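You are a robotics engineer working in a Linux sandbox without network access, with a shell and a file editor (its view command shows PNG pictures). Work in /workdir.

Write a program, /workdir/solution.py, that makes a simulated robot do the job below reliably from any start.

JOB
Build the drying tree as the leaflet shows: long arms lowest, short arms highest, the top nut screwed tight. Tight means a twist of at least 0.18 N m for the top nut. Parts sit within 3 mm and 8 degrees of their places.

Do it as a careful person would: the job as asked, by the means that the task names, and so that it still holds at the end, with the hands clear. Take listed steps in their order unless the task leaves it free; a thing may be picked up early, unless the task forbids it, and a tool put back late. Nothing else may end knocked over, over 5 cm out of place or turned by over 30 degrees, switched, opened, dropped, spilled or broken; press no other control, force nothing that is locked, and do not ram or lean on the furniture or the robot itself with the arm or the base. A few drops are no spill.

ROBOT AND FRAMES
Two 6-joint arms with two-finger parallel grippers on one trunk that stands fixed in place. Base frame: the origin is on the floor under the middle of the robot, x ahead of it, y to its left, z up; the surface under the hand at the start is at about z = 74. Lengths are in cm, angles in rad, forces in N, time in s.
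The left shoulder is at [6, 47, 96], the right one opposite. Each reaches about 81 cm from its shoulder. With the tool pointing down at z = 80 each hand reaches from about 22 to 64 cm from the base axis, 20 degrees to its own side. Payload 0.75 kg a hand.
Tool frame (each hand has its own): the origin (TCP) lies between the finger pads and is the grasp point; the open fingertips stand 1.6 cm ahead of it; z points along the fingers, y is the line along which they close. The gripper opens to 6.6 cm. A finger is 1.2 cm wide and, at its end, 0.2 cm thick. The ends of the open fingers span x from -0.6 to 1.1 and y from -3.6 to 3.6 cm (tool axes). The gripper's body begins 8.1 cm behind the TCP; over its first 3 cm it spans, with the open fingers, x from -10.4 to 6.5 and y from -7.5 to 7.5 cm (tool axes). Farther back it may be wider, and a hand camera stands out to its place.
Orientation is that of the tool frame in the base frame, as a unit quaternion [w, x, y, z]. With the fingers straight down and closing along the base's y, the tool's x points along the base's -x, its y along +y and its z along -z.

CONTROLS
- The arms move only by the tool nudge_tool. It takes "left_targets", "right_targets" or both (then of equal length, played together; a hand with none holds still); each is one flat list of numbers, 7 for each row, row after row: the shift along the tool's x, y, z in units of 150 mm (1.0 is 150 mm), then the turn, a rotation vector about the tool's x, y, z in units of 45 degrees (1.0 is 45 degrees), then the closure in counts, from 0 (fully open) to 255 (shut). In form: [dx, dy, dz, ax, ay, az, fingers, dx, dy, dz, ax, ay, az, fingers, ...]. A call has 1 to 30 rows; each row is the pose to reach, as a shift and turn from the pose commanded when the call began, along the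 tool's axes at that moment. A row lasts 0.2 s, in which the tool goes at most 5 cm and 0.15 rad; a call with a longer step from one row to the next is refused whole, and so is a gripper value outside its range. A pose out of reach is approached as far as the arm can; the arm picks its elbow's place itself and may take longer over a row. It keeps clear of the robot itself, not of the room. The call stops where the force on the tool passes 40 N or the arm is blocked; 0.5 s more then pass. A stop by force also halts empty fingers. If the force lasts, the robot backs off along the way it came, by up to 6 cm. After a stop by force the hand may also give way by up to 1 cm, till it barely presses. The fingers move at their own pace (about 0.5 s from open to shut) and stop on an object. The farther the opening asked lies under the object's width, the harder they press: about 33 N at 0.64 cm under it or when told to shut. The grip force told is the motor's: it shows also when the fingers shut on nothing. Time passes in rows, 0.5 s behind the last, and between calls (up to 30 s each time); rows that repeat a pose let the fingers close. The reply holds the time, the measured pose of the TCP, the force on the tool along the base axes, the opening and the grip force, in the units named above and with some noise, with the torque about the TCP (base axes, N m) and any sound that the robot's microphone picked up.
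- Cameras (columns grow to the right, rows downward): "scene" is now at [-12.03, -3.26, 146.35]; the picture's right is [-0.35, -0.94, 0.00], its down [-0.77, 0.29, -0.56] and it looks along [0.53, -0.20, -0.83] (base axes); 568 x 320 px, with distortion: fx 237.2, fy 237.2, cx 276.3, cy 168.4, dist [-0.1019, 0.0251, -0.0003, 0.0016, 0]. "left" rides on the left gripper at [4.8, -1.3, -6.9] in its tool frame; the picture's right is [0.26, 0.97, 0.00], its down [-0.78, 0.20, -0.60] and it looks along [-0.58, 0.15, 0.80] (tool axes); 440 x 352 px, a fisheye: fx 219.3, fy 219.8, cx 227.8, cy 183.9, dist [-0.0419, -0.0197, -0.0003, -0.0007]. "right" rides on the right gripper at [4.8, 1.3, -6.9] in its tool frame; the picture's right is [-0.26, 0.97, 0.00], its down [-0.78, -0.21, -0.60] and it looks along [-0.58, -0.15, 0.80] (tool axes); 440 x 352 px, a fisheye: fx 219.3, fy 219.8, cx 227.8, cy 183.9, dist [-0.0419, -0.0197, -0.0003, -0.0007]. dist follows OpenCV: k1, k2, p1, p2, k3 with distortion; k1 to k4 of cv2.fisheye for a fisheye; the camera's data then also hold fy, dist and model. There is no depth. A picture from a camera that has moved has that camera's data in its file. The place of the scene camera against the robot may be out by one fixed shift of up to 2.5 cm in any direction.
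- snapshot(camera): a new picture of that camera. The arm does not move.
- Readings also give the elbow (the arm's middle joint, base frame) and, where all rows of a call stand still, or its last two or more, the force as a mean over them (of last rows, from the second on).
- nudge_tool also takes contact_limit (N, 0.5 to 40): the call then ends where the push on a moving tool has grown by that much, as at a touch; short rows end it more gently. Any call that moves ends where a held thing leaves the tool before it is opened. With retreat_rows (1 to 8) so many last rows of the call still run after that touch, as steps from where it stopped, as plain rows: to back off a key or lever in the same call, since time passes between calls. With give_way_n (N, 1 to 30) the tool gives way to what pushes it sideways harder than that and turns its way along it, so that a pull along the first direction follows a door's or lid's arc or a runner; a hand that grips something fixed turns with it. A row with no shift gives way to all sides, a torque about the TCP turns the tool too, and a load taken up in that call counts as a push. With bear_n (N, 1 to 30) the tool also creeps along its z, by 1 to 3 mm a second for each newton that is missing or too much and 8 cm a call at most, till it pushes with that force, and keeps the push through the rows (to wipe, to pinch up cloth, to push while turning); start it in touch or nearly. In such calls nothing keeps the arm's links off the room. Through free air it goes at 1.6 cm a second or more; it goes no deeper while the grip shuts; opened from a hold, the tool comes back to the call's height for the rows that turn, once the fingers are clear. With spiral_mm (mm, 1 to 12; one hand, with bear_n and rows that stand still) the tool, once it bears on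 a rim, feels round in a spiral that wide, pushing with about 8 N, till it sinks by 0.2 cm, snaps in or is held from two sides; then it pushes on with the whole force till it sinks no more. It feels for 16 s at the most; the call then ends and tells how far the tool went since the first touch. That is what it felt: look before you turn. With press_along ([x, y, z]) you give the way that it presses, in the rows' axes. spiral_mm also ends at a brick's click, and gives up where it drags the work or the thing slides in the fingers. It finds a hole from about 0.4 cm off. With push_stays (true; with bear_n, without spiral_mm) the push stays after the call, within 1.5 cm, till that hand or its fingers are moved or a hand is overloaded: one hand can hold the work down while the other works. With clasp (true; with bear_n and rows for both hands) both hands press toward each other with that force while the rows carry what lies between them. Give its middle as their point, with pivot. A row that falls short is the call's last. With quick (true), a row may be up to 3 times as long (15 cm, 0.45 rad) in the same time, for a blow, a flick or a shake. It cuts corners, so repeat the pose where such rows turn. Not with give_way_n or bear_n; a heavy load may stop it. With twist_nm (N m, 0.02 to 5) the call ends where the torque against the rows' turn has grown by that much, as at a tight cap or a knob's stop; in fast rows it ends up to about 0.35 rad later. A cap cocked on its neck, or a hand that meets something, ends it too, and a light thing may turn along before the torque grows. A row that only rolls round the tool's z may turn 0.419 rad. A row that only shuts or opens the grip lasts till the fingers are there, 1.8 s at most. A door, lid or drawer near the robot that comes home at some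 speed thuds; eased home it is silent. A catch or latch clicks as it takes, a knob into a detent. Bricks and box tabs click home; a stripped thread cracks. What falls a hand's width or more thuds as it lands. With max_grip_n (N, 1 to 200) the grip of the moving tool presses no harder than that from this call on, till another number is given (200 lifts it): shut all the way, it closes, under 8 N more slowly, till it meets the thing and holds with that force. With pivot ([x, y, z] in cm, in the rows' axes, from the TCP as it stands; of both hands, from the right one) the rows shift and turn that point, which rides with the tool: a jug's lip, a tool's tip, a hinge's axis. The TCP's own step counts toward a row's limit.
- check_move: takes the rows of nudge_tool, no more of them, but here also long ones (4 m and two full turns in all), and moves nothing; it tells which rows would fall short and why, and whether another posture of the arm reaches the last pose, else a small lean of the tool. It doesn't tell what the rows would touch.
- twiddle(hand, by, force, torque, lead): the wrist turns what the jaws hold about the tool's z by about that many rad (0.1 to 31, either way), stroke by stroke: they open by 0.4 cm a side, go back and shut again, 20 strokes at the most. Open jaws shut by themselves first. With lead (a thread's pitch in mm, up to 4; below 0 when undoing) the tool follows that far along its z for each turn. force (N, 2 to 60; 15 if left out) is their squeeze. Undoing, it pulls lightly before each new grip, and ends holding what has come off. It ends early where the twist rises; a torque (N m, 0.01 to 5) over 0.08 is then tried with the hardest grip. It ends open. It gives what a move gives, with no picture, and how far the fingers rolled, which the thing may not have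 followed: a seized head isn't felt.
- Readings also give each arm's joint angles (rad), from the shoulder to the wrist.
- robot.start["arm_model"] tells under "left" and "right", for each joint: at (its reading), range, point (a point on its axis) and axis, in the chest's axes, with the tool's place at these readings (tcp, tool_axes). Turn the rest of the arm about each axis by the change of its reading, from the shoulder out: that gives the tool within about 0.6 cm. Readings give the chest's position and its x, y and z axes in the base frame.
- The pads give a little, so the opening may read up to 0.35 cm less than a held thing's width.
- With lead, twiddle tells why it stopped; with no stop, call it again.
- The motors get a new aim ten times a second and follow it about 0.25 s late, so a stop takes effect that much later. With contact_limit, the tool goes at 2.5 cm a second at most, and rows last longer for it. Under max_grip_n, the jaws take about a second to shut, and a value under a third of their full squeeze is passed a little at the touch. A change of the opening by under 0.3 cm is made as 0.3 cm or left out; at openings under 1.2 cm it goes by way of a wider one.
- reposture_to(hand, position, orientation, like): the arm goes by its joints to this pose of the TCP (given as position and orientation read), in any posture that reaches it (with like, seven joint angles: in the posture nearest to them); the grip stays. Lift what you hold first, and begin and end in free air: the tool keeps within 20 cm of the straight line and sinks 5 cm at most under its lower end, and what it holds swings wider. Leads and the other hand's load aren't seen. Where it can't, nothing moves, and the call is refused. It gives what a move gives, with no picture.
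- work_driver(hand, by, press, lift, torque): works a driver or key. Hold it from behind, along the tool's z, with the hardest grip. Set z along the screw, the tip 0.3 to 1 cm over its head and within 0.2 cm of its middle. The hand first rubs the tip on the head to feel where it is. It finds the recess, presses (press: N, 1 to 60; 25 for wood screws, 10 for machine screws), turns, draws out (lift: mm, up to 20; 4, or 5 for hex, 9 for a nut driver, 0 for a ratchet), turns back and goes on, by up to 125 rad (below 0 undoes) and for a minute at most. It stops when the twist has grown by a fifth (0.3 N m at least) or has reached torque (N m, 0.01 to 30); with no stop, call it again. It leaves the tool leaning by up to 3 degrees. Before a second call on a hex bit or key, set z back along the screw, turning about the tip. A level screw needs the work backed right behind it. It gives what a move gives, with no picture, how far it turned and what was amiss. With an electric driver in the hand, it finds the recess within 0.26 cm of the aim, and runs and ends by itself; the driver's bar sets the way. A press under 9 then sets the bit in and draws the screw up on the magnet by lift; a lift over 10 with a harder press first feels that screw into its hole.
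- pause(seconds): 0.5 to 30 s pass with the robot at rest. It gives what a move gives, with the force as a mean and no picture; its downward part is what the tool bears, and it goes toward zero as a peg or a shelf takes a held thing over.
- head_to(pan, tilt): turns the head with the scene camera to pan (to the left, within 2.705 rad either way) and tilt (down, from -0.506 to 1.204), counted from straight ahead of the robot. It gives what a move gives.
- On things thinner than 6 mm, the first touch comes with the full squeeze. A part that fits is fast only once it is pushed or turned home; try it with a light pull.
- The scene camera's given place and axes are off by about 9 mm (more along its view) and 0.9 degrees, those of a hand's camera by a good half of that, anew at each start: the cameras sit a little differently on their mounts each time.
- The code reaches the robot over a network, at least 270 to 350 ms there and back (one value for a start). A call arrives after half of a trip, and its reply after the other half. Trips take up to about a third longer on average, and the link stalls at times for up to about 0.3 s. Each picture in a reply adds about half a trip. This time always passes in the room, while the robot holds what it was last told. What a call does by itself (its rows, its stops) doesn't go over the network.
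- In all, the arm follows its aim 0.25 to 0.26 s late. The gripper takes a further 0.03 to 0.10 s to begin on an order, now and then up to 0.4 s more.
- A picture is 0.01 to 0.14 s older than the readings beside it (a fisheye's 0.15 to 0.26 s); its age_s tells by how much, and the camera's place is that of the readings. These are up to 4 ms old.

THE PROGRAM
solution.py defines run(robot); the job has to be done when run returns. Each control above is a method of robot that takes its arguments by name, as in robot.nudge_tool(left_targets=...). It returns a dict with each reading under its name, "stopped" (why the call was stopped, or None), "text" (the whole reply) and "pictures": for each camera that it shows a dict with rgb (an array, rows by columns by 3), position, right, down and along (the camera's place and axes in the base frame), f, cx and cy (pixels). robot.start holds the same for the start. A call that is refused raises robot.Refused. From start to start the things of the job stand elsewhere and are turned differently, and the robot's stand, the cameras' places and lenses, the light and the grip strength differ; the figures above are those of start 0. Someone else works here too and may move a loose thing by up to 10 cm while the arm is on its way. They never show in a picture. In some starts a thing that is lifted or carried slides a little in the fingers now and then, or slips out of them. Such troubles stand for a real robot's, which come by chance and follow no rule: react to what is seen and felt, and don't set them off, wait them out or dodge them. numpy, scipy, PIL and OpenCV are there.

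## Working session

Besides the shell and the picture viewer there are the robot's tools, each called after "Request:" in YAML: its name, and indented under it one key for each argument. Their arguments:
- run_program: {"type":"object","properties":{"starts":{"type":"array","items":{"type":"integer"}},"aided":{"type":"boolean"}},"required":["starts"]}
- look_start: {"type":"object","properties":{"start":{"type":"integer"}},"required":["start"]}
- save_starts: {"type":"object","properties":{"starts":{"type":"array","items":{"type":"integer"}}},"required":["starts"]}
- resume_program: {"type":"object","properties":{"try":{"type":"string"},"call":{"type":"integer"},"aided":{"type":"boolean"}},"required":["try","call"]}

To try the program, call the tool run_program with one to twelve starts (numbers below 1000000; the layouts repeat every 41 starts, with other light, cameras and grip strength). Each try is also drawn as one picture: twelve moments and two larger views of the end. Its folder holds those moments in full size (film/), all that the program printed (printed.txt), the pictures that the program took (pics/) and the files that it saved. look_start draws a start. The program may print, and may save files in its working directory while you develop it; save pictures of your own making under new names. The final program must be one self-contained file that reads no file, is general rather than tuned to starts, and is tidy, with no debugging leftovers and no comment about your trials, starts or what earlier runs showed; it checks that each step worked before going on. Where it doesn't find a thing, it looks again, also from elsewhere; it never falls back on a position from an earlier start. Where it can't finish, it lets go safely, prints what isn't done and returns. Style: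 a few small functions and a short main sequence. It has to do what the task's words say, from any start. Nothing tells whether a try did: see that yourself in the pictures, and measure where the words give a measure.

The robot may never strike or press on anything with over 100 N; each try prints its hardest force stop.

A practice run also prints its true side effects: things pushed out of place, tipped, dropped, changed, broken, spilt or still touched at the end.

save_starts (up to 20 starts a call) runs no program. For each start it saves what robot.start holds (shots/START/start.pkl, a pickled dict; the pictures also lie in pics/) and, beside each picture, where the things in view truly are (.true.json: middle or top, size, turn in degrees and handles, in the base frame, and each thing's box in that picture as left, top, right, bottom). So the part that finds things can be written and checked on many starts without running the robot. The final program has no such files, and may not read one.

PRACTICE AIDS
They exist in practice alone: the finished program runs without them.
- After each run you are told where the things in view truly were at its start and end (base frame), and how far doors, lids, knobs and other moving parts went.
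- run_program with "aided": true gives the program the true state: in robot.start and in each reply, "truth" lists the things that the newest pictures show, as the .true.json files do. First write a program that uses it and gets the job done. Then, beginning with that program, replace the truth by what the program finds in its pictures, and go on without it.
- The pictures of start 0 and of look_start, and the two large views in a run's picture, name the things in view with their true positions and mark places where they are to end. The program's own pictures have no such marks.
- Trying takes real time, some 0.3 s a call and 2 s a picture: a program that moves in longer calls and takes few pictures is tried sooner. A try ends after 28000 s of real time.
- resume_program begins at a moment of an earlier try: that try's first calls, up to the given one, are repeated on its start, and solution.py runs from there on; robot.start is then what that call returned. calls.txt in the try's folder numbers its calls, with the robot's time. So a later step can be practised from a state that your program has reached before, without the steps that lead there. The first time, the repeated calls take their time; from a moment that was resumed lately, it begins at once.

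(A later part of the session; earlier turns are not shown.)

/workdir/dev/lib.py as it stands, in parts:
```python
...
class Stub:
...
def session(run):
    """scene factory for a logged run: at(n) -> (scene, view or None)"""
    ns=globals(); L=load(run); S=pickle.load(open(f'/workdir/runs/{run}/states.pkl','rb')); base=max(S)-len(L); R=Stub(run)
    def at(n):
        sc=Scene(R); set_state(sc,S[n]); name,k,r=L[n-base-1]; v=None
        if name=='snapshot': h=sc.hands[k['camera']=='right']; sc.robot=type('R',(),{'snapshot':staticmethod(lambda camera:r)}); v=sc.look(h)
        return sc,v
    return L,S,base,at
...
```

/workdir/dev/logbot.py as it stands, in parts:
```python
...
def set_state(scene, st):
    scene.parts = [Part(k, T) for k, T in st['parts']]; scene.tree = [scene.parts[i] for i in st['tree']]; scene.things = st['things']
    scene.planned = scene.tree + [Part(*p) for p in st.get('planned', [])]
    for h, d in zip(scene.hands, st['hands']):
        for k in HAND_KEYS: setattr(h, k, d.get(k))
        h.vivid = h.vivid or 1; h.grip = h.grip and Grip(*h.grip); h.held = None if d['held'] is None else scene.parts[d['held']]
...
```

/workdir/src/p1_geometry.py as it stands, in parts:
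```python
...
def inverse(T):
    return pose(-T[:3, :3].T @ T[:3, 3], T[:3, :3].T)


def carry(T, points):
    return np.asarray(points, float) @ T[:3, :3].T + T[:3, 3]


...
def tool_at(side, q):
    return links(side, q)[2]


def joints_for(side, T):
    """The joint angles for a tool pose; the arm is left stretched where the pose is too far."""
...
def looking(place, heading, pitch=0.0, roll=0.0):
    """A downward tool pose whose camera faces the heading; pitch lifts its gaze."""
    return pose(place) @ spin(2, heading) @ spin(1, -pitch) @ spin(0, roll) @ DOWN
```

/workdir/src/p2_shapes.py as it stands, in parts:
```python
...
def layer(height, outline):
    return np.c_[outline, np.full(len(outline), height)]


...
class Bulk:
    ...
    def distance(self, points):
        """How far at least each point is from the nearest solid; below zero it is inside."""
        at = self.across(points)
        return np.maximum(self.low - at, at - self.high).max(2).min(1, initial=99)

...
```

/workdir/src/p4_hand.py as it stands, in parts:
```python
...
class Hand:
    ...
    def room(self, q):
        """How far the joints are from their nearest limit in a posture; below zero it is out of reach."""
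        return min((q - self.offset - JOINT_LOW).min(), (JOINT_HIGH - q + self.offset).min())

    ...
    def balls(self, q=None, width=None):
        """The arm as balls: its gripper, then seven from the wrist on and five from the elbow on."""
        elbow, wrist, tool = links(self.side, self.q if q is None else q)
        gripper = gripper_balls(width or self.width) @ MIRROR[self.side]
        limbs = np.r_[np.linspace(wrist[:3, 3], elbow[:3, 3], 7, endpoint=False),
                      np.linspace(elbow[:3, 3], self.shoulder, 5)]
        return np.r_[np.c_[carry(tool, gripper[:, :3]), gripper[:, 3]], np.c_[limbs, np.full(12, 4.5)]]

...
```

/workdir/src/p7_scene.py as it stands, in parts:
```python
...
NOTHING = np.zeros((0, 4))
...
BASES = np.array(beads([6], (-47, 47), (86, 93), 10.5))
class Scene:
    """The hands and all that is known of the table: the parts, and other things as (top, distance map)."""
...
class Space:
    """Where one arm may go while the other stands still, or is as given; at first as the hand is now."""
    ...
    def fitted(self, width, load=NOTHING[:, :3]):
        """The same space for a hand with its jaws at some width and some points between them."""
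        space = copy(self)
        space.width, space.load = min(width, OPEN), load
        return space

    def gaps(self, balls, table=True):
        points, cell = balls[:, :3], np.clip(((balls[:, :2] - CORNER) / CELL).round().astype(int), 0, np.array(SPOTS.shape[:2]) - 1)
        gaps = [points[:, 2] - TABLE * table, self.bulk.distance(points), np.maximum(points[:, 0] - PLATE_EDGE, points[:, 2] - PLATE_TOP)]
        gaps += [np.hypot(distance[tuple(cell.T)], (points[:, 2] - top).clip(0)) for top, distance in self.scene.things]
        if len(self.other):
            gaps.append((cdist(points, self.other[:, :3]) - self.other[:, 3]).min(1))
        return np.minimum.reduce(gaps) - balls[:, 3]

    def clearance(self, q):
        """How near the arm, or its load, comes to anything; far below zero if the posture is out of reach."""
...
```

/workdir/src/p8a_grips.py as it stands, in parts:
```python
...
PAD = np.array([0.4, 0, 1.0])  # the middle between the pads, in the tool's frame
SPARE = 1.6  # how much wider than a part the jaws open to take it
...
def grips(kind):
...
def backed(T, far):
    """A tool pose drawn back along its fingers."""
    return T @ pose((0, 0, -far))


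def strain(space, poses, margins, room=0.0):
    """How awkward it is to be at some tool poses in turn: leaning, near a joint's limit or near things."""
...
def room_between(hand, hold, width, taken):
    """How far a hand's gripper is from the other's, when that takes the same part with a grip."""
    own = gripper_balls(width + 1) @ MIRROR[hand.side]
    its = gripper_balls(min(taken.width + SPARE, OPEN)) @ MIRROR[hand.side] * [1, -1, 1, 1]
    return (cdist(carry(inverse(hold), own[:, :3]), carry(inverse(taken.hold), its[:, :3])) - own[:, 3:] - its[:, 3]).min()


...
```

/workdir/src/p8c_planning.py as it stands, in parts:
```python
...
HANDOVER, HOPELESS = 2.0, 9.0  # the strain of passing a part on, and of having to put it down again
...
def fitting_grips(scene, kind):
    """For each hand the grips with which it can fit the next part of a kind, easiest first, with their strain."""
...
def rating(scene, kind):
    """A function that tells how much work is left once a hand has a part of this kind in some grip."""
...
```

```bash
cd /workdir && cat dev/logbot.py dev/lib.py dev/dry.py dev/dsum.sh dev/tr.sh; cat tmp/w6.py; ls runs | tail -12; ls tmp
```

```text
# ---- dev only
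import pickle, time, traceback, sys
np.set_printoptions(suppress=True, linewidth=200, precision=2)
class LogRobot:
    def __init__(s, r, start=None, base=0): s.r = r; s.start = start or r.start; s.Refused = r.Refused; s.log = []; s.base = base; s.states = {}; s.views = []
    def __getattr__(s, name):
        def f(**k):
            r = getattr(s.r, name)(**k); s.log.append((name, k, {**r, 'pictures': {c: {**p, 'rgb': None} for c, p in r.get('pictures', {}).items()}})); return r
        return f
    @property
    def clock(s): return next((l[2]['clock'] for l in s.log[::-1] if 'clock' in l[2]), 0)
    @property
    def n(s): return s.base + len(s.log)
    def save(s):
        pickle.dump(s.log, open('log.pkl', 'wb')); pickle.dump(s.start, open('start.pkl', 'wb')); pickle.dump(s.states, open('states.pkl', 'wb'))
HAND_KEYS = ('offset', 'lead', 'closure', 'mount', 'white', 'vivid', 'read', 'width', 'hold', 'force', 'grip')
def state_of(scene):
    scene = getattr(scene.robot, '__dict__', {}).get('scene', scene)
    ix = lambda p: None if p is None else scene.parts.index(p)
    return dict(hands=[{**{k: getattr(h, k) for k in HAND_KEYS}, 'grip': h.grip and (h.grip.hold, h.grip.width, h.grip.fits), 'held': ix(h.held)} for h in scene.hands], parts=[(p.kind, p.T.copy()) for p in scene.parts],
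                tree=[ix(p) for p in scene.tree], things=scene.things, planned=[(p.kind, p.T) for p in scene.planned[len(scene.tree):]])
def mark(scene, label=''):
    scene.robot.states[scene.robot.n] = state_of(scene)
    if label: print(f'[{scene.robot.n}] {label}')
def set_state(scene, st):
    scene.parts = [Part(k, T) for k, T in st['parts']]; scene.tree = [scene.parts[i] for i in st['tree']]; scene.things = st['things']
    scene.planned = scene.tree + [Part(*p) for p in st.get('planned', [])]
    for h, d in zip(scene.hands, st['hands']):
        for k in HAND_KEYS: setattr(h, k, d.get(k))
        h.vivid = h.vivid or 1; h.grip = h.grip and Grip(*h.grip); h.held = None if d['held'] is None else scene.parts[d['held']]
def restored(robot, run, n):
    folder = f'/workdir/runs/{run}/'
    scene = Scene(LogRobot(robot, pickle.load(open(folder + 'start.pkl', 'rb')), n)); set_state(scene, pickle.load(open(folder + 'states.pkl', 'rb'))[n]); return scene
_look = Scene.look
def _logged_look(s, h):
    v = _look(s, h); mark(s); v.n = s.robot.n; return v
Scene.look = _logged_look
def guarded(scene, fn):
    t = time.time(); scene.robot.scene = scene
    try: fn(scene)
    except Exception: traceback.print_exc(limit=-4, file=sys.stdout)
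    import resource
    mark(scene, f'end; real {time.time() - t:.0f} s, cpu {time.process_time():.0f} s, {resource.getrusage(0).ru_maxrss >> 10} MB'); scene.robot.save()
import glob,pickle,sys,time
sys.path.insert(0,'/workdir/dev')
from mont import load,mont,crop
for _f in sorted(glob.glob('/workdir/src/p[1-9]*.py')): exec(compile(open(_f).read(),_f,'exec'))
np.set_printoptions(suppress=True,linewidth=200,precision=2)
class Stub:
    def __init__(s,run): s.start=pickle.load(open(f'/workdir/runs/{run}/start.pkl','rb'))
def overlay(view,parts,others=(),s=2,box=None,rot=True,mask=True):
    rgb=np.uint8(view.rgb.clip(0,255)); im=np.ascontiguousarray(rgb[...,::-1])
    if mask: im=np.uint8(im*np.where(view.clear[...,None]>.5,1,[1,1,.6])+np.where(view.clear[...,None]>.5,0,[40,0,0]).clip(0,255-im))
    box=box or (0,0,440,352); im=cv2.resize(im[box[1]:box[3],box[0]:box[2]],None,fx=s,fy=s,interpolation=cv2.INTER_CUBIC)
    for p in parts:
        for u,v in (view.project(outline_of(p,view,others)[0])-box[:2]+.5)*s-.5: cv2.circle(im,(int(round(u*4)),int(round(v*4))),2,(0,0,255),-1,cv2.LINE_AA,2)
    return np.ascontiguousarray(im[::-1,::-1]) if rot else im
NAMES={'drying tree foot':'foot','drip dish':'dish','threaded top post':'top post','top nut':'nut'}
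def truth_of(L):
    T={}
    for n,k,r in L:
        for t in r.get('truth',[]): T[(t['name'],tuple(t['centre']))]=t
    return list(T.values())
def survey_views(run):
    L=load(run); R=Stub(run); hands=[Hand(R,s) for s in ('left','right')]
    pics=[(hands[k['camera']=='right'],r['pictures'][k['camera']]) for n,k,r in L if n=='snapshot' and k['camera']!='scene']
    for h in hands:
        vs=[View(p,h) for g,p in pics if g is h]; h.white,h.vivid=palette(vs); h.mount=true_mount(vs)
    return L,hands,[View(p,h) for h,p in pics]
def truth_parts(L,kinds=('foot','dish','hub','post','top post','nut')):
    out=[]
    for t in truth_of(L):
        k=NAMES.get(t['name'],t['name'])
        if k in kinds: out.append(Part(k,pose([*t['centre'][:2],TABLE],(0,0,np.radians(t['yaw'])))))
    return out
def topmap(parts,share=None,s=2):
    im=np.zeros((190*s,391*s,3),np.uint8) if share is None else cv2.resize(np.uint8(np.clip(share,0,1)*255),None,fx=s,fy=s,interpolation=cv2.INTER_NEAREST)
    for p in parts:
        for x,y in ((carry(p.T,p.shape.points[::2])[:,:2]-CORNER)/CELL+.5)*s:
            if 0<=x<190*s and 0<=y<391*s: im[int(x),int(y)]=(255,255,255)
    return np.ascontiguousarray(im[::-1,::-1])
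def compare(P,L):
    out=[]
    for t in truth_of(L):
        k=NAMES.get(t['name'],t['name']); c=[p for p in P if p.kind==k]
        if k not in SHAPES: continue
        if not c: out.append(f'MISSING {k}'); continue
        p=min(c,key=lambda p:length(p.middle-t['centre'])); d=p.middle-t['centre']; tilt=np.degrees(np.arccos(np.clip(p.T[2,2],-1,1)))
        yaw=(np.degrees(np.arctan2(p.T[1,0],p.T[0,0]))-t['yaw']-45*('post' in k)); per=360/max(p.shape.turns,1); yaw=(yaw+per/2)%per-per/2 if p.shape.turns else 0
        if length(d[:2])>1.8 or abs(d[2])>.35 or abs(tilt-t['tilt'])>8 or abs(yaw)>7: out.append(f"BAD {k} {t['centre']} d={d} tilt {tilt:.0f}/{t['tilt']} yaw {yaw:.0f}")
    return out
def session(run):
    """scene factory for a logged run: at(n) -> (scene, view or None)"""
    ns=globals(); L=load(run); S=pickle.load(open(f'/workdir/runs/{run}/states.pkl','rb')); base=max(S)-len(L); R=Stub(run)
    def at(n):
        sc=Scene(R); set_state(sc,S[n]); name,k,r=L[n-base-1]; v=None
        if name=='snapshot': h=sc.hands[k['camera']=='right']; sc.robot=type('R',(),{'snapshot':staticmethod(lambda camera:r)}); v=sc.look(h)
        return sc,v
    return L,S,base,at
exec(open('/workdir/dev/t0.py').read())
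_s=open('/workdir/dev/logbot.py').read(); exec(_s[:_s.index('_look = Scene.look')])
def surveyed(run):
    L,hands,views=survey_views(run); S=pickle.load(open(f'/workdir/runs/{run}/states.pkl','rb')); st=S[max(S)]
    for h,d in zip(hands,st['hands']): h.offset=d['offset']
    for v in views: v.place()
    return L,hands,views,[Part(*p) for p in st['parts']]
def shot(v,parts=(),others=(),held=None,box=(130,90,330,290),s=3,label=''):
    im=overlay(v,parts,others,s=s,box=box,mask=False); H,W=im.shape[:2]
    if held:
        for u,w in (v.inside.project(outline_of(held,v.inside)[0])-box[:2]+.5)*s-.5: cv2.circle(im,(W-1-int(round(u)),H-1-int(round(w))),1,(255,0,0),-1)
    cv2.putText(im,str(label),(4,20),0,.7,(0,255,255),2); return im
def snaps(L,base,a,b): return [n for n in range(max(a,base+1),min(b,base+len(L))+1) if L[n-base-1][0]=='snapshot']
exec(open('/workdir/dev/lib.py').read())
import traceback
from scipy.spatial.transform import Rotation as Rot
exec(open('/workdir/dev/trace.py').read())
class Fake:
    class Refused(Exception): pass
    def __init__(s,run):
        s.start=Stub(run).start; s.r=dict(s.start); s.n=0; s.clock=0; s.T={}; s.floor={'left':0,'right':0}; s.states={}
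        for h in ('left','right'):
            w,*v=unit(np.array(s.start[h+'_orientation'],float)); s.T[h]=pose(s.start[h+'_position'],unit(np.array(v))*2*np.arctan2(length(v),w))
    def nudge_tool(s,**k):
        s.n+=1
        for h in ('left','right'):
            if h+'_targets' in k:
                R=np.reshape(k[h+'_targets'],(-1,7)); assert len(R)<=30,len(R); s.clock+=len(R)*.2+1; P=[np.eye(4)]+[unscrew(r[:6]*np.repeat([15,np.pi/4],3)) for r in R]
                for a,b in zip(P,P[1:]):
                    g=gap(a,b)
                    if length(g[:3])>5 or length(g[3:])>(.419 if length(g[:3])<.01 else .15): raise s.Refused(str(g))
                hand=s.scene.hands[h=='right']; q=joints_for(h,tool_at(h,hand.read+hand.lead)@P[-1]); d=q-hand.read; q=hand.read+d-d.clip(-FRICTION,FRICTION)
                s.T[h]=tool_at(h,q); s.r[h+'_position']=s.T[h][:3,3]; s.r[h+'_orientation']=np.roll(Rot.from_matrix(s.T[h][:3,:3]).as_quat(),1); s.r[h+'_grip_width']=max(s.floor[h],6.6*(1-R[-1,6]/255))
        s.r['stopped']=None; return dict(s.r)
    def snapshot(s,camera):
        s.n+=1; s.clock+=.6; h=s.scene.hands[camera=='right']; T=tool_at(camera,h.read)@h.stated_mount
        return {'pictures':{camera:{**s.start['pictures'][camera],'position':T[:3,3],'right':T[:3,0],'down':T[:3,1],'along':T[:3,2]}}}
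find_near=lambda *a:None; check_hold=lambda *a:True; fit=lambda *a:None; support=lambda *a:(100,100); mark=lambda *a:None
look_again=lambda *a:None
def height_left(scene,part,*a): part.share=1; return 0
def screw_down(scene,hand,base,place): let_go(hand); return True
def slide(hand,goal): hand.glide(goal,hand.hold)
def thread(hand,mouth): hand.glide(mouth,hand.hold); hand.robot.clock+=15; return True
traced('take',lambda s,h,p,g,l:s.robot.floor.__setitem__(h.side,g.width-.1))
_follow=Hand.follow
def follow(h,path,**k):
    sp=Space(h.robot.scene,h); q0=h.q; c=[sp.clearance(q) for q in np.linspace(q0,path[-1],25)]
    if min(c[1:])<min(0.0,c[0]-.1): print('   !! clearance',np.round(c[0],2),np.round(min(c),2),np.round(c[-1],2),traceback.extract_stack()[-3].name)
    _follow(h,path,**k)
Hand.follow=follow
_route=Space.route
def why(sp,q):
    balls=sp.hand.balls(q,sp.width); load=layer(0.1,carry(tool_at(sp.hand.side,q),sp.load)); B=np.r_[balls[:-3],load]; g=sp.gaps(B); k=g.argmin()
    outer,own=np.r_[balls[:-14],load],np.r_[balls[-9:],BASES]; it=(cdist(outer[:,:3],own[:,:3])-own[:,3]-outer[:,3:]).min()
    return f'q {q} tool {tool_at(sp.hand.side,q)[:3,3]} gap {g[k]:.2f} ball {k}/{len(balls)} {B[k]} bulk {(sp.bulk.distance(B[:,:3])-B[:,3]).min():.2f} other {(cdist(B[:,:3],sp.other[:,:3])-sp.other[:,3]-B[:,3:]).min():.2f} self {it:.2f}'
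def route(sp,goal,margin):
    try: return _route(sp,goal,margin)
    except NoWay:
        for q in (sp.hand.q,goal): print('      ',why(sp,q),'out',len(sp.way_out(q,margin,True)))
        pickle.dump((state_of(sp.scene),sp.hand.side,goal,margin),open(f'/workdir/tmp/fail_{RUN}.pkl','wb'))
        if STOP: sys.exit()
        raise
Space.route=route
import os; STOP=os.environ.get('STOP')
def scene_of(run):
    P,H,V,things=pickle.load(open(f'/workdir/tmp/det_{run}.pkl','rb')); sc=Scene(Fake(run)); sc.robot.scene=sc; sc.parts=[Part(*p) for p in P]; sc.things=things
    for h,d in zip(sc.hands,H): h.offset,h.mount,h.white,h.vivid=d
    return sc
def dry(run):
    global RUN; RUN=run; sc=scene_of(run); print('=====',run)
    try:
        for kind in ORDER: build(sc,kind)
        withdraw(sc); _say(sc,'DONE')
    except Exception: traceback.print_exc(limit=-4,file=sys.stdout); _say(sc,'FAILED')
    return sc
if __name__=='__main__':
    for run in sys.argv[1:]: dry(run)
#!/bin/bash
for f in "$@"; do echo "$(basename $f): $(tail -1 $f) takes $(grep -c '  take' $f) hand $(grep -c 'handover True' $f)/$(grep -c 'handover' $f) put $(grep -c '  put' $f) trouble $(grep -c TROUBLE $f) clear $(grep -c '!!' $f) left $(grep -c 'lined up left' $f) $(grep -o 'site.*' $f | head -1)"; grep TROUBLE $f | head -2; done
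#!/bin/bash
awk -F'[][|]' -v a=$2 -v b=$3 '$2>=a && $2<=b' /workdir/runs/$1/trace.txt | sed -E 's/\|[0-9]+s\|[0-9]+c\] +/] /; s/  +/ /g' | cut -c1-${4:-170}
exec(open('/workdir/dev/lib.py').read())
for run,n in (('033_start0',1045),('033_start0',1066)):
    L,S,base,at=session(run); sc=Scene(Stub(run)); set_state(sc,S[n]); h=sc.holder; kind=h.held.kind
    work=partial(rating(sc,kind),h.fellow); W=sorted((g for g in grips(kind) if work(g)<HOPELESS),key=work)
    W=[g for g in W if room_between(h,h.hold,h.width,g)>.8]; print(len(W),carry(inverse(h.hold),PAD),inverse(h.hold)[:3,2],inverse(h.hold)[:3,0])
    ch=np.random.default_rng(0); Ts=[]
    while len(Ts)<3000:
        T=looking(ch.uniform((28,-30,82),(58,30,112)),ch.uniform(-np.pi,np.pi),*ch.normal(0,.6,2))
        if h.fellow.room(joints_for(h.fellow.side,T))>.12: Ts.append(T)
    for g in W[:40:3]:
        ok=[T[2,2] for T in Ts if h.room(joints_for(h.side,T@g.hold@inverse(h.hold)))>.12]
        t=time.time(); m=meeting(sc,h,g)
        print(round(work(g),1),carry(inverse(g.hold),PAD),inverse(g.hold)[:3,2],inverse(g.hold)[:3,0],round(room_between(h,h.hold,h.width,g),1),len(ok),sum(np.array(ok)<-.7),m is not None,round(time.time()-t,1))
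032_start3
032_start4
032_start5
032_start6
033_start0
033_start1
033_start10
033_start3
033_start4
033_start5
033_start6
033_start8
007_start3.pkl
007_start44.pkl
a.png
b.png
d0
d1
d17
d2
d3
d3.py
d4
d5
d6
da.txt
db.txt
det_010_start12.pkl
det_010_start17.pkl
det_010_start2.pkl
det_010_start3.pkl
det_010_start37.pkl
det_010_start40.pkl
det_031_start0.pkl
det_031_start1.pkl
det_031_start17.pkl
det_031_start2.pkl
det_031_start3.pkl
det_031_start4.pkl
det_031_start5.pkl
det_031_start6.pkl
det_old
dry1.txt
dry9.txt
dsum
e.py
fail_031_start17.pkl
fail_031_start2.pkl
fail_031_start3.pkl
fail_031_start4.pkl
fail_031_start5.pkl
fail_031_start6.pkl
m0.png
m1.png
m2.png
m3.png
mon.txt
o1
q1.py
q2.py
q3.py
q4.py
q5.py
q6.py
q7.py
q8.py
s0.png
s1.png
s2.png
s3.png
src_032
t.py
v1.py
v2.py
v3.py
v4.py
v5.py
v6.py
v7.py
w1.py
w2.py
w3.py
w4.py
w5.py
w6.py
```

```bash
cd /workdir && cp -r src tmp/src_033 && cat > tmp/w7.py <<'E'
exec(open('/workdir/dev/lib.py').read())
for run,n in (('033_start0',1045),('033_start0',1066)):
    L,S,base,at=session(run); sc=Scene(Stub(run)); set_state(sc,S[n]); h=sc.holder; kind=h.held.kind
    work=partial(rating(sc,kind),h.fellow); W=sorted((g for g in grips(kind) if work(g)<HOPELESS),key=work)
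    W=[g for g in W if room_between(h,h.hold,h.width,g)>.8]; print(h.side,len(W),carry(inverse(h.hold),PAD),inverse(h.hold)[:3,2],inverse(h.hold)[:3,0], sc.tree[0].T[:3,3])
    giver=h; scene=sc
    for taken in W[:24:4]:
        taker, part, chance = giver.fellow, giver.held, scene.chance
        giving, taking = Space(scene, giver, other=NOTHING), Space(scene, taker, [part]).fitted(taken.width + SPARE)
        C=Counter()
        for _ in range(8000):
            place = chance.uniform((28, -30, 82), (58, 30, 112))
            T = looking(place, chance.uniform(-np.pi, np.pi), *chance.normal(0, 0.4, 2))
            G = T @ taken.hold @ inverse(giver.hold)
            q = joints_for(giver.side, G)
            if T[2, 2] >= -0.7: C['tilt']+=1; continue
            if taker.room(joints_for(taker.side, T)) <= 0.12: C['taker room']+=1; continue
            if giver.room(q) <= 0.12: C['giver room']+=1; continue
            if giving.clearance(q) <= 3: C['giving']+=1; continue
            taking.other = giver.balls(q)
            if strain(taking, (T, backed(T, 4.5)), (0.6, 1.0))==np.inf: C['taking']+=1; continue
            leaving = Space(scene, giver, [part], taker.balls(joints_for(taker.side, T), taken.width)).fitted(giver.width + SPARE)
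            if leaving.clearance(joints_for(giver.side, backed(G, 4))) <= 1: C['leaving']+=1; continue
            C['ok']+=1
        print(carry(inverse(taken.hold),PAD),inverse(taken.hold)[:3,2],inverse(taken.hold)[:3,0],dict(C))
E
python3 tmp/w7.py
```

```text
right 16 [8.69 0.29 0.6 ] [-0.01 -1.    0.  ] [ 1.   -0.01  0.  ] [31.56 -7.74 74.69]
[ 5.5  -0.25  0.6 ] [-0.39  0.92 -0.  ] [-0.92 -0.39  0.  ] {'taker room': 4592, 'giver room': 2338, 'tilt': 1033, 'giving': 37}
[ 5.5  -0.    0.35] [0.56 0.   0.83] [-0.83  0.    0.56] {'giving': 274, 'taker room': 4704, 'giver room': 1957, 'tilt': 1065}
[ 5.5  -0.25  0.6 ] [-0.39  0.92 -0.  ] [-0.92 -0.39  0.  ] {'tilt': 1060, 'giver room': 2216, 'taker room': 4681, 'giving': 43}
[ 5.5  -0.    0.35] [0.56 0.   0.83] [-0.83  0.    0.56] {'taker room': 4657, 'tilt': 1057, 'giver room': 2008, 'giving': 277, 'ok': 1}
right 40 [3.03 0.28 0.6 ] [ 0.01 -1.    0.  ] [-1.   -0.01  0.  ] [31.56 -7.74 74.69]
[ 5.5  -0.25  0.6 ] [-0.39  0.92 -0.  ] [-0.92 -0.39  0.  ] {'taker room': 4592, 'giver room': 2363, 'tilt': 1033, 'giving': 12}
[ 5.5  -0.25  0.6 ] [-0.56  0.83  0.  ] [ 0.83  0.56 -0.  ] {'giver room': 2198, 'taker room': 4704, 'tilt': 1065, 'giving': 33}
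[ 5.5  -0.25  0.6 ] [-0.39  0.92 -0.  ] [-0.92 -0.39  0.  ] {'tilt': 1060, 'giver room': 2236, 'taker room': 4681, 'giving': 23}
[ 5.5  -0.25  0.6 ] [-0.56  0.83  0.  ] [ 0.83  0.56 -0.  ] {'taker room': 4657, 'tilt': 1057, 'giver room': 2245, 'giving': 41}
[ 8.8  -0.25  0.6 ] [ 0.2   0.98 -0.  ] [-0.98  0.2  -0.  ] {'giver room': 2185, 'taker room': 4754, 'tilt': 1043, 'giving': 18}
[ 8.8  -0.25  0.6 ] [-0.56  0.83 -0.  ] [-0.83 -0.56  0.  ] {'taker room': 4643, 'giver room': 2302, 'tilt': 1015, 'giving': 40}
```

```bash
cd /workdir && cat > tmp/w7.py <<'E'
exec(open('/workdir/dev/lib.py').read())
def why(sp,q):
    balls=sp.hand.balls(q,sp.width); load=layer(0.1,carry(tool_at(sp.hand.side,q),sp.load)); B=np.r_[balls[:-3],load]; g=sp.gaps(B); k=g.argmin()
    outer,own=np.r_[balls[:-14],load],np.r_[balls[-9:],BASES]; it=(cdist(outer[:,:3],own[:,:3])-own[:,3]-outer[:,3:]).min()
    return g[k],k-len(balls),B[k],(sp.bulk.distance(B[:,:3])-B[:,3]).min(),it
for run,n in (('033_start0',1045),):
    L,S,base,at=session(run); sc=Scene(Stub(run)); set_state(sc,S[n]); h=sc.holder; kind=h.held.kind
    work=partial(rating(sc,kind),h.fellow); W0=sorted((g for g in grips(kind) if work(g)<HOPELESS),key=work)
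    print(len(grips(kind)),len(W0),Counter(round(work(g)) for g in W0))
    W=[g for g in W0 if room_between(h,h.hold,h.width,g)>.8]; print(h.side,len(W),carry(inverse(h.hold),PAD),inverse(h.hold)[:3,2],inverse(h.hold)[:3,0], sc.tree[0].T[:3,3])
    print([(round(work(g),1),carry(inverse(g.hold),PAD)[0].round(1),inverse(g.hold)[:3,2].round(1).tolist()) for g in W])
    print({k.side:len(v) for k,v in fitting_grips(sc,kind).items()})
    giver=h; scene=sc
    for taken in W[4:5]:
        taker, part, chance = giver.fellow, giver.held, scene.chance
        giving = Space(scene, giver, other=NOTHING); m=0
        for _ in range(8000):
            place = chance.uniform((28, -30, 82), (58, 30, 112))
            T = looking(place, chance.uniform(-np.pi, np.pi), *chance.normal(0, 0.4, 2))
            G = T @ taken.hold @ inverse(giver.hold)
            q = joints_for(giver.side, G)
            if T[2, 2] < -0.7 and taker.room(joints_for(taker.side, T)) > 0.12 and giver.room(q) > 0.12 and m<14: m+=1; print(place,q,why(giving,q))
E
python3 tmp/w7.py; dev/tr.sh 033_start0 1020 1200 | grep -v 'near\|hold'
```

```text
295 97 Counter({2: 97})
right 16 [8.69 0.29 0.6 ] [-0.01 -1.    0.  ] [ 1.   -0.01  0.  ] [31.56 -7.74 74.69]
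[(np.float64(2.3), np.float64(5.5), [-0.4, 0.9, -0.0]), (np.float64(2.3), np.float64(5.5), [-0.6, 0.8, -0.0]), (np.float64(2.3), np.float64(5.5), [-0.6, 0.8, 0.0]), (np.float64(2.3), np.float64(5.5), [-0.4, 0.9, -0.0]), (np.float64(2.3), np.float64(5.5), [0.6, 0.0, 0.8]), (np.float64(2.3), np.float64(5.5), [0.4, 0.0, 0.9]), (np.float64(2.3), np.float64(5.5), [0.4, 0.0, 0.9]), (np.float64(2.3), np.float64(5.5), [0.6, 0.0, 0.8]), (np.float64(2.3), np.float64(5.5), [-0.4, 0.9, -0.0]), (np.float64(2.3), np.float64(5.5), [-0.6, 0.8, -0.0]), (np.float64(2.3), np.float64(5.5), [-0.6, 0.8, 0.0]), (np.float64(2.3), np.float64(5.5), [-0.4, 0.9, -0.0]), (np.float64(2.3), np.float64(5.5), [0.6, 0.0, 0.8]), (np.float64(2.3), np.float64(5.5), [0.4, 0.0, 0.9]), (np.float64(2.3), np.float64(5.5), [0.4, 0.0, 0.9]), (np.float64(2.3), np.float64(5.5), [0.6, 0.0, 0.8])]
{'left': 0, 'right': 4}
[ 38.33  -4.18 110.98] [ 0.55  0.45  1.13  1.    1.42 -2.49] (np.float64(0.41333777906388036), np.int64(-26), array([ 41.26, -17.05, 110.27,   2.  ]), np.float64(0.41333777906388036), np.float64(4.220974982869836))
[52.29  3.63 90.65] [0.68 0.9  1.44 2.66 0.82 1.99] (np.float64(-1.4436004700635925), np.int64(-34), array([39.84, -3.31, 88.7 ,  2.3 ]), np.float64(-1.4436004700635925), np.float64(6.811980787879521))
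[33.26 10.49 92.88] [ 1.3   1.03  1.44 -2.46  1.45  1.6 ] (np.float64(-5.030977972269913), np.int64(-12), array([18.47, -1.33, 82.53,  4.5 ]), np.float64(-2.8123389788372775), np.float64(4.729899866462218))
[ 37.1    2.74 100.37] [ 0.64  0.96  0.76  1.29  1.58 -2.74] (np.float64(-2.36556599383691), np.int64(-9), array([ 41.99, -20.  , 105.55,   4.5 ]), np.float64(-2.36556599383691), np.float64(1.2921247721242262))
[ 32.42 -13.15 103.92] [ 0.45  0.23  1.68  0.97  1.41 -2.74] (np.float64(-2.0169152776680166), np.int64(-48), array([ 38.09, -16.9 , 106.4 ,   1.45]), np.float64(-2.0169152776680166), np.float64(3.100612655441725))
[28.44 13.09 93.95] [1.01 0.9  1.52 2.5  1.17 2.44] (np.float64(-4.996082387957657), np.int64(-12), array([31.22, -7.26, 87.35,  4.5 ]), np.float64(-4.996082387957657), np.float64(5.481622094004744))
[39.9   0.   89.48] [ 1.13  0.74  1.93 -2.46  1.21  1.52] (np.float64(-3.703049299549938), np.int64(-16), array([28.43, -7.79, 86.59,  3.8 ]), np.float64(-3.703049299549938), np.float64(5.725015531087572))
[ 33.02 -10.5   91.91] [0.49 0.56 1.66 1.13 1.33 2.86] (np.float64(-0.8644885803096827), np.int64(-19), array([ 41.82, -20.86,  89.32,   2.  ]), np.float64(-0.8644885803096827), np.float64(3.669532310427008))
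[28.25 -8.94 86.7 ] [0.76 0.32 2.43 2.38 0.76 2.37] (np.float64(-0.8346360863211286), np.int64(-17), array([ 25.99, -24.63,  94.  ,   3.8 ]), np.float64(-0.8346360863211286), np.float64(6.964782707885216))
[44.98 -4.95 90.36] [0.48 0.69 1.61 1.69 0.98 2.53] (np.float64(0.3506854442428393), np.int64(-15), array([ 46.02, -22.29,  93.18,   3.8 ]), np.float64(0.3506854442428393), np.float64(6.205266016845184))
[ 30.34   7.48 108.89] [ 1.32  0.26  1.81 -2.06  0.72  0.78] (np.float64(-1.4971209161059384), np.int64(-14), array([ 27.38,  -4.68, 106.37,   2.5 ]), np.float64(-1.4971209161059384), np.float64(7.838363715619374))
[34.67 15.8  93.12] [ 0.89  1.    1.13  1.87  1.02 -2.39] (np.float64(-2.87290436399034), np.int64(-10), array([ 35.34, -10.7 ,  95.79,   4.5 ]), np.float64(-2.87290436399034), np.float64(6.043243265094994))
[33.94 16.75 97.79] [ 1.4   0.84  1.14 -1.61  0.9   1.16] (np.float64(-0.33907029798976396), np.int64(-10), array([ 13.9 ,  -1.65, 102.86,   4.5 ]), np.float64(-0.33907029798976396), np.float64(7.080362555432468))
[42.28  1.79 95.54] [ 1.11  0.53  1.84 -2.2   0.85  1.04] (np.float64(-4.566013143894373), np.int64(-16), array([30.41, -5.94, 95.32,  3.8 ]), np.float64(-4.566013143894373), np.float64(7.318068167058644))
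[1021] thread True pecks 1 [[-0.08, -0.01, -1.1], [-0.17, 0.11, -1.72]]
[1021] slid [-0.17 0.11 0.08] [-0.8 -3.1 -0.6] F [-2. 5. 0.8]
[1025] height left -0.27 share 0.83 views 1
[1029] height left -0.13 share 0.79 views 3
[1029] 20 short arm
[1032] take short arm@52,-47(up -0.0) right tilt 0 w1.2 - at [8.8 0.3 0.6]
[1043] taken pad off [-0.11 0.04 0. ] turn [0. 0.7 0. ] w 1.08
[1045] handover False (97 grips)
[1055] put short arm@53,-46(up 0.0)
[1055] take short arm@53,-46(up 0.0) right tilt 0 w1.2 - at [3. 0.2 0.6]
[1064] taken pad off [0.03 0.03 0. ] turn [0. 0.6 0. ] w 1.08
[1066] handover False (97 grips)
[1074] put short arm@52,-49(up 0.0)
[1074] take short arm@52,-49(up 0.0) right tilt 0 w1.2 - at [3. 0.2 0.6]
[1083] taken pad off [0.03 0.05 0. ] turn [-0. -0.2 0. ] w 1.08
[1085] handover False (97 grips)
[1095] put short arm@53,-49(up 0.0)
[1095] take short arm@53,-49(up 0.0) right tilt 0 w1.2 - at [5.5 0.3 0.6]
[1104] taken pad off [ 0.12 -0.04 0. ] turn [0. 0.4 0. ] w 1.08
[1106] handover False (97 grips)
[1115] put short arm@54,-48(up 0.0)
[1115] take short arm@54,-48(up 0.0) right tilt 0 w1.2 - at [8.8 0.3 0.6]
[1123] taken pad off [-0.02 -0.1 0. ] turn [ 0. -0.1 0. ] w 1.08
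[1133] take short arm@30,21(up 0.4) left tilt 37 w1.2 - at [ 5.5 -0.2 0.6]
[1142] taken pad off [ 0.03 -0.41 0. ] turn [ 0. 2.5 -0. ] w 1.1
[1149] handover True (97 grips)
[1149] TROUBLE Trouble: the short arm cannot be taken so that it can be fitted <build add_part fetch>
[1160] put short arm@48,20(up 0.0)
```

```bash
cd /workdir && cat > tmp/w8.py <<'E'
import re,glob,ast,sys
for f in sorted(glob.glob(f'/workdir/runs/{sys.argv[1]}_start*/trace.txt')):
    kind=''
    for l in open(f):
        m=re.match(r'\[(\d+)\|.*?\] (\d+) (.*)',l)
        if m: kind=m[2]+' '+m[3]
        m=re.match(r'\[(\d+)\|.*thread (\w+) pecks (\d+) (.*)',l)
        if m and int(m[3])>=int(sys.argv[2]):
            d=ast.literal_eval(m[4]); print(f.split('start')[1][:2].strip('/'),m[1],kind,m[2][0],m[3],' '.join(f'{100*x[2]:.0f}' for x in d))
E
python3 tmp/w8.py 033 3; python3 dev/stats.py 033 | head -30
```

```text
0 162 2 dish T 4 28 26 24 -63 -122
0 302 5 long arm T 6 -15 -22 -53 -58 -58 -17 -62 -75
0 780 14 medium arm T 6 22 20 22 20 20 -67 -84
1 383 7 long arm T 6 -25 -54 -60 -54 -47 -65 -85
1 443 8 long arm F 12 74 -23 -18 37 115 117 121 111 127 111 108 102
1 506 8 long arm F 12 78 80 44 -10 -15 -48 -55 -36 -29 -21 -19 -8 -6
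10 247 2 dish F 32 24 23 28 -7 26 27 2 29 28 25 29 2 28 26 28 29 26 26 29 30 28 30 28 30 30 28 34 28 30 32 26 36
10 270 2 dish T 5 30 27 29 -23 -117 -149
10 666 9 post T 6 -47 -61 5 5 4 -34 -53 -83 -97
10 992 15 top post T 3 -0 0 -81 -122
3 291 2 dish T 8 30 32 28 32 33 31 35 -46 -127
3 352 3 post F 12 -20 19 -8 -25 21 23 11 20 21 18 21 22
3 934 15 top post T 3 -0 -4 -71 -100
4 251 2 dish T 4 1 2 2 -87 -143
4 302 3 post F 12 -15 -34 14 16 -2 14 -52 -58 12 11 -27 8 14
4 450 3 post F 12 -41 -42 -42 -44 -43 -44 -44 -42 -45 -43 -42 -46 -45
4 484 3 post F 12 -9 -24 5 -2 -15 8 5 5 7 6 12 8
4 655 6 long arm T 3 -22 -42 -65 -73
4 830 10 hub F 12 -34 -51 -10 -12 -12 203 255 216 254 242 244 247 164
4 1099 15 top post T 10 -40 -57 -2 -4 -4 -35 -36 -6 -7 -3 -6 -53 -75
4 1302 19 short arm T 3 14 16 -44 -89
5 254 2 dish F 32 -4 -7 -19 -25 -31 -35 -54 -37 -46 -44 -49 -41 -48 -34 -37 -43 -41 -45 -40 -30 -46 -50 -45 -33 -33 -50 -49 -39 -39 -37 -49 -25
5 289 2 dish T 8 -1 -0 -2 -3 -5 0 -3 -69 -121
5 359 3 post F 12 -1 -6 1 -2 -6 2 -3 -0 -0 -13 -3 -4
5 400 3 post F 12 3 2 3 1 2 3 -1 1 3 -3 1 1
5 574 3 post F 12 1 0 2 1 2 0 20 21 15 20 17 16
5 608 3 post F 12 -8 -8 2 2 4 -6 2 2 1 3 -1 0
5 642 3 post F 12 -14 -14 0 -11 -1 -3 -3 -1 1 -4 -1 -2
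5 677 3 post F 12 -14 1 -13 3 -14 2 4 -1 0 1 -1 2
5 813 3 post F 12 10 12 12 -6 -11 -14 -17 -16 8 -17 -17 8
5 838 3 post T 6 -5 -6 -4 -23 -5 -74 -132
6 178 3 post T 3 49 -25 -89 -134
6 517 8 long arm F 12 -18 -29 -52 -25 -31 -54 -10 -43 -48 -12 -13 -33 -7
6 551 8 long arm F 12 -25 -44 -58 -33 -43 -59 -27 -56 -31 -30 -50 -23
6 589 8 long arm T 11 -15 -24 -30 -9 -22 -26 -12 -30 -11 -13 -48 -69
6 655 9 post F 12 2 7 6 6 -52 -54 -42 -11 10 13 -15 15 10
8 224 2 dish T 20 13 12 11 13 9 16 -12 11 17 7 15 -25 7 21 10 12 26 1 20 -42 -127
8 726 15 top post T 3 29 -26 -88 -116
8 1073 20 short arm T 8 2 1 2 0 1 -1 5 -88 -155
033_start0 {'take ': 39, 'handover True': 12, 'handover False': 4, 'put ': 5, 'TROUBLE': 1} handovers/step [1, 3, 1, 1, 1, 3, 2]
033_start1 {'take ': 20, 'handover True': 5, 'handover False': 0, 'put ': 5, 'TROUBLE': 6} handovers/step [1, 4]
033_start10 {'take ': 39, 'handover True': 12, 'handover False': 1, 'put ': 3, 'TROUBLE': 2} handovers/step [1, 3, 3, 2, 1, 2]
033_start3 {'take ': 35, 'handover True': 8, 'handover False': 0, 'put ': 4, 'TROUBLE': 0} handovers/step [3, 1, 3, 1]
033_start4 {'take ': 38, 'handover True': 9, 'handover False': 1, 'put ': 5, 'TROUBLE': 2} handovers/step [1, 1, 1, 1, 3, 2]
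033_start5 {'take ': 18, 'handover True': 6, 'handover False': 0, 'put ': 1, 'TROUBLE': 6} handovers/step [5, 1]
033_start6 {'take ': 45, 'handover True': 19, 'handover False': 0, 'put ': 0, 'TROUBLE': 2} handovers/step [1, 6, 1, 7, 1, 1, 2]
033_start8 {'take ': 30, 'handover True': 5, 'handover False': 0, 'put ': 2, 'TROUBLE': 6} handovers/step [1, 1, 1, 2]
dish 1 4 2 1 1 F 1 5 1 8 1 4 F 1 8 1 2 1 20 | slid, seen (array([0.13, 0.04]), array([0.13, 0.07]))
post 1 1 1 1 6 F 2 2 F F F 1 1 F F 1 F F F F F 6 3 F 2 1 1 | slid, seen (array([0.08, 0.09]), array([0.16, 0.11]))
hub 1 2 1 1 2 1 2 1 1 1 1 1 1 1 F 1 1 1 1 1 1 1 1 2 1 1 1 | slid, seen (array([ 0.06, -0.01]), array([0.11, 0.06]))
long arm 6 1 1 1 1 1 6 F F 1 2 1 1 1 1 1 1 1 3 1 1 1 1 1 1 1 1 1 F F 11 1 1 1 1 | slid, seen (array([0.09, 0.07]), array([0.09, 0.07]))
medium arm 2 1 1 6 1 1 1 1 1 1 1 1 1 1 1 1 1 1 1 1 1 1 1 1 | slid, seen (array([0.1 , 0.08]), array([0.12, 0.08]))
top post 1 3 3 10 1 3 | slid, seen (array([0.08, 0.03]), array([0.11, 0.03]))
short arm 1 1 1 1 1 1 1 1 1 1 1 1 1 1 3 1 1 1 1 1 1 1 1 8 | slid, seen (array([0.12, 0.05]), array([0.07, 0.1 ]))
nut 1 1 1 1 1 | slid, seen []
033_start0@584 hub slid 0.48 seen [(0.63, 0.68, 1), (0.1, 0.71, 3)]
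033_start5@431 post slid -0.24 seen [(0.58, 0.29, 1), (-0.08, 0.18, 3)]
033_start6@187 post slid 0.47 seen [(0.09, 0.78, 1)]
033_start6@690 post slid -0.07 seen [(1.33, 0.6, 1), (0.41, 0.78, 3)]
033_start6@842 medium arm slid 0.44 seen [(0.29, 0.81, 1), (0.09, 0.77, 3)]
033_start8@694 medium arm slid 0.04 seen [(0.43, 0.61, 1), (0.21, 0.52, 3)]
033_start8@1078 short arm slid 0.03 seen [(0.36, 0.72, 1), (0.36, 0.72, 1)]
```

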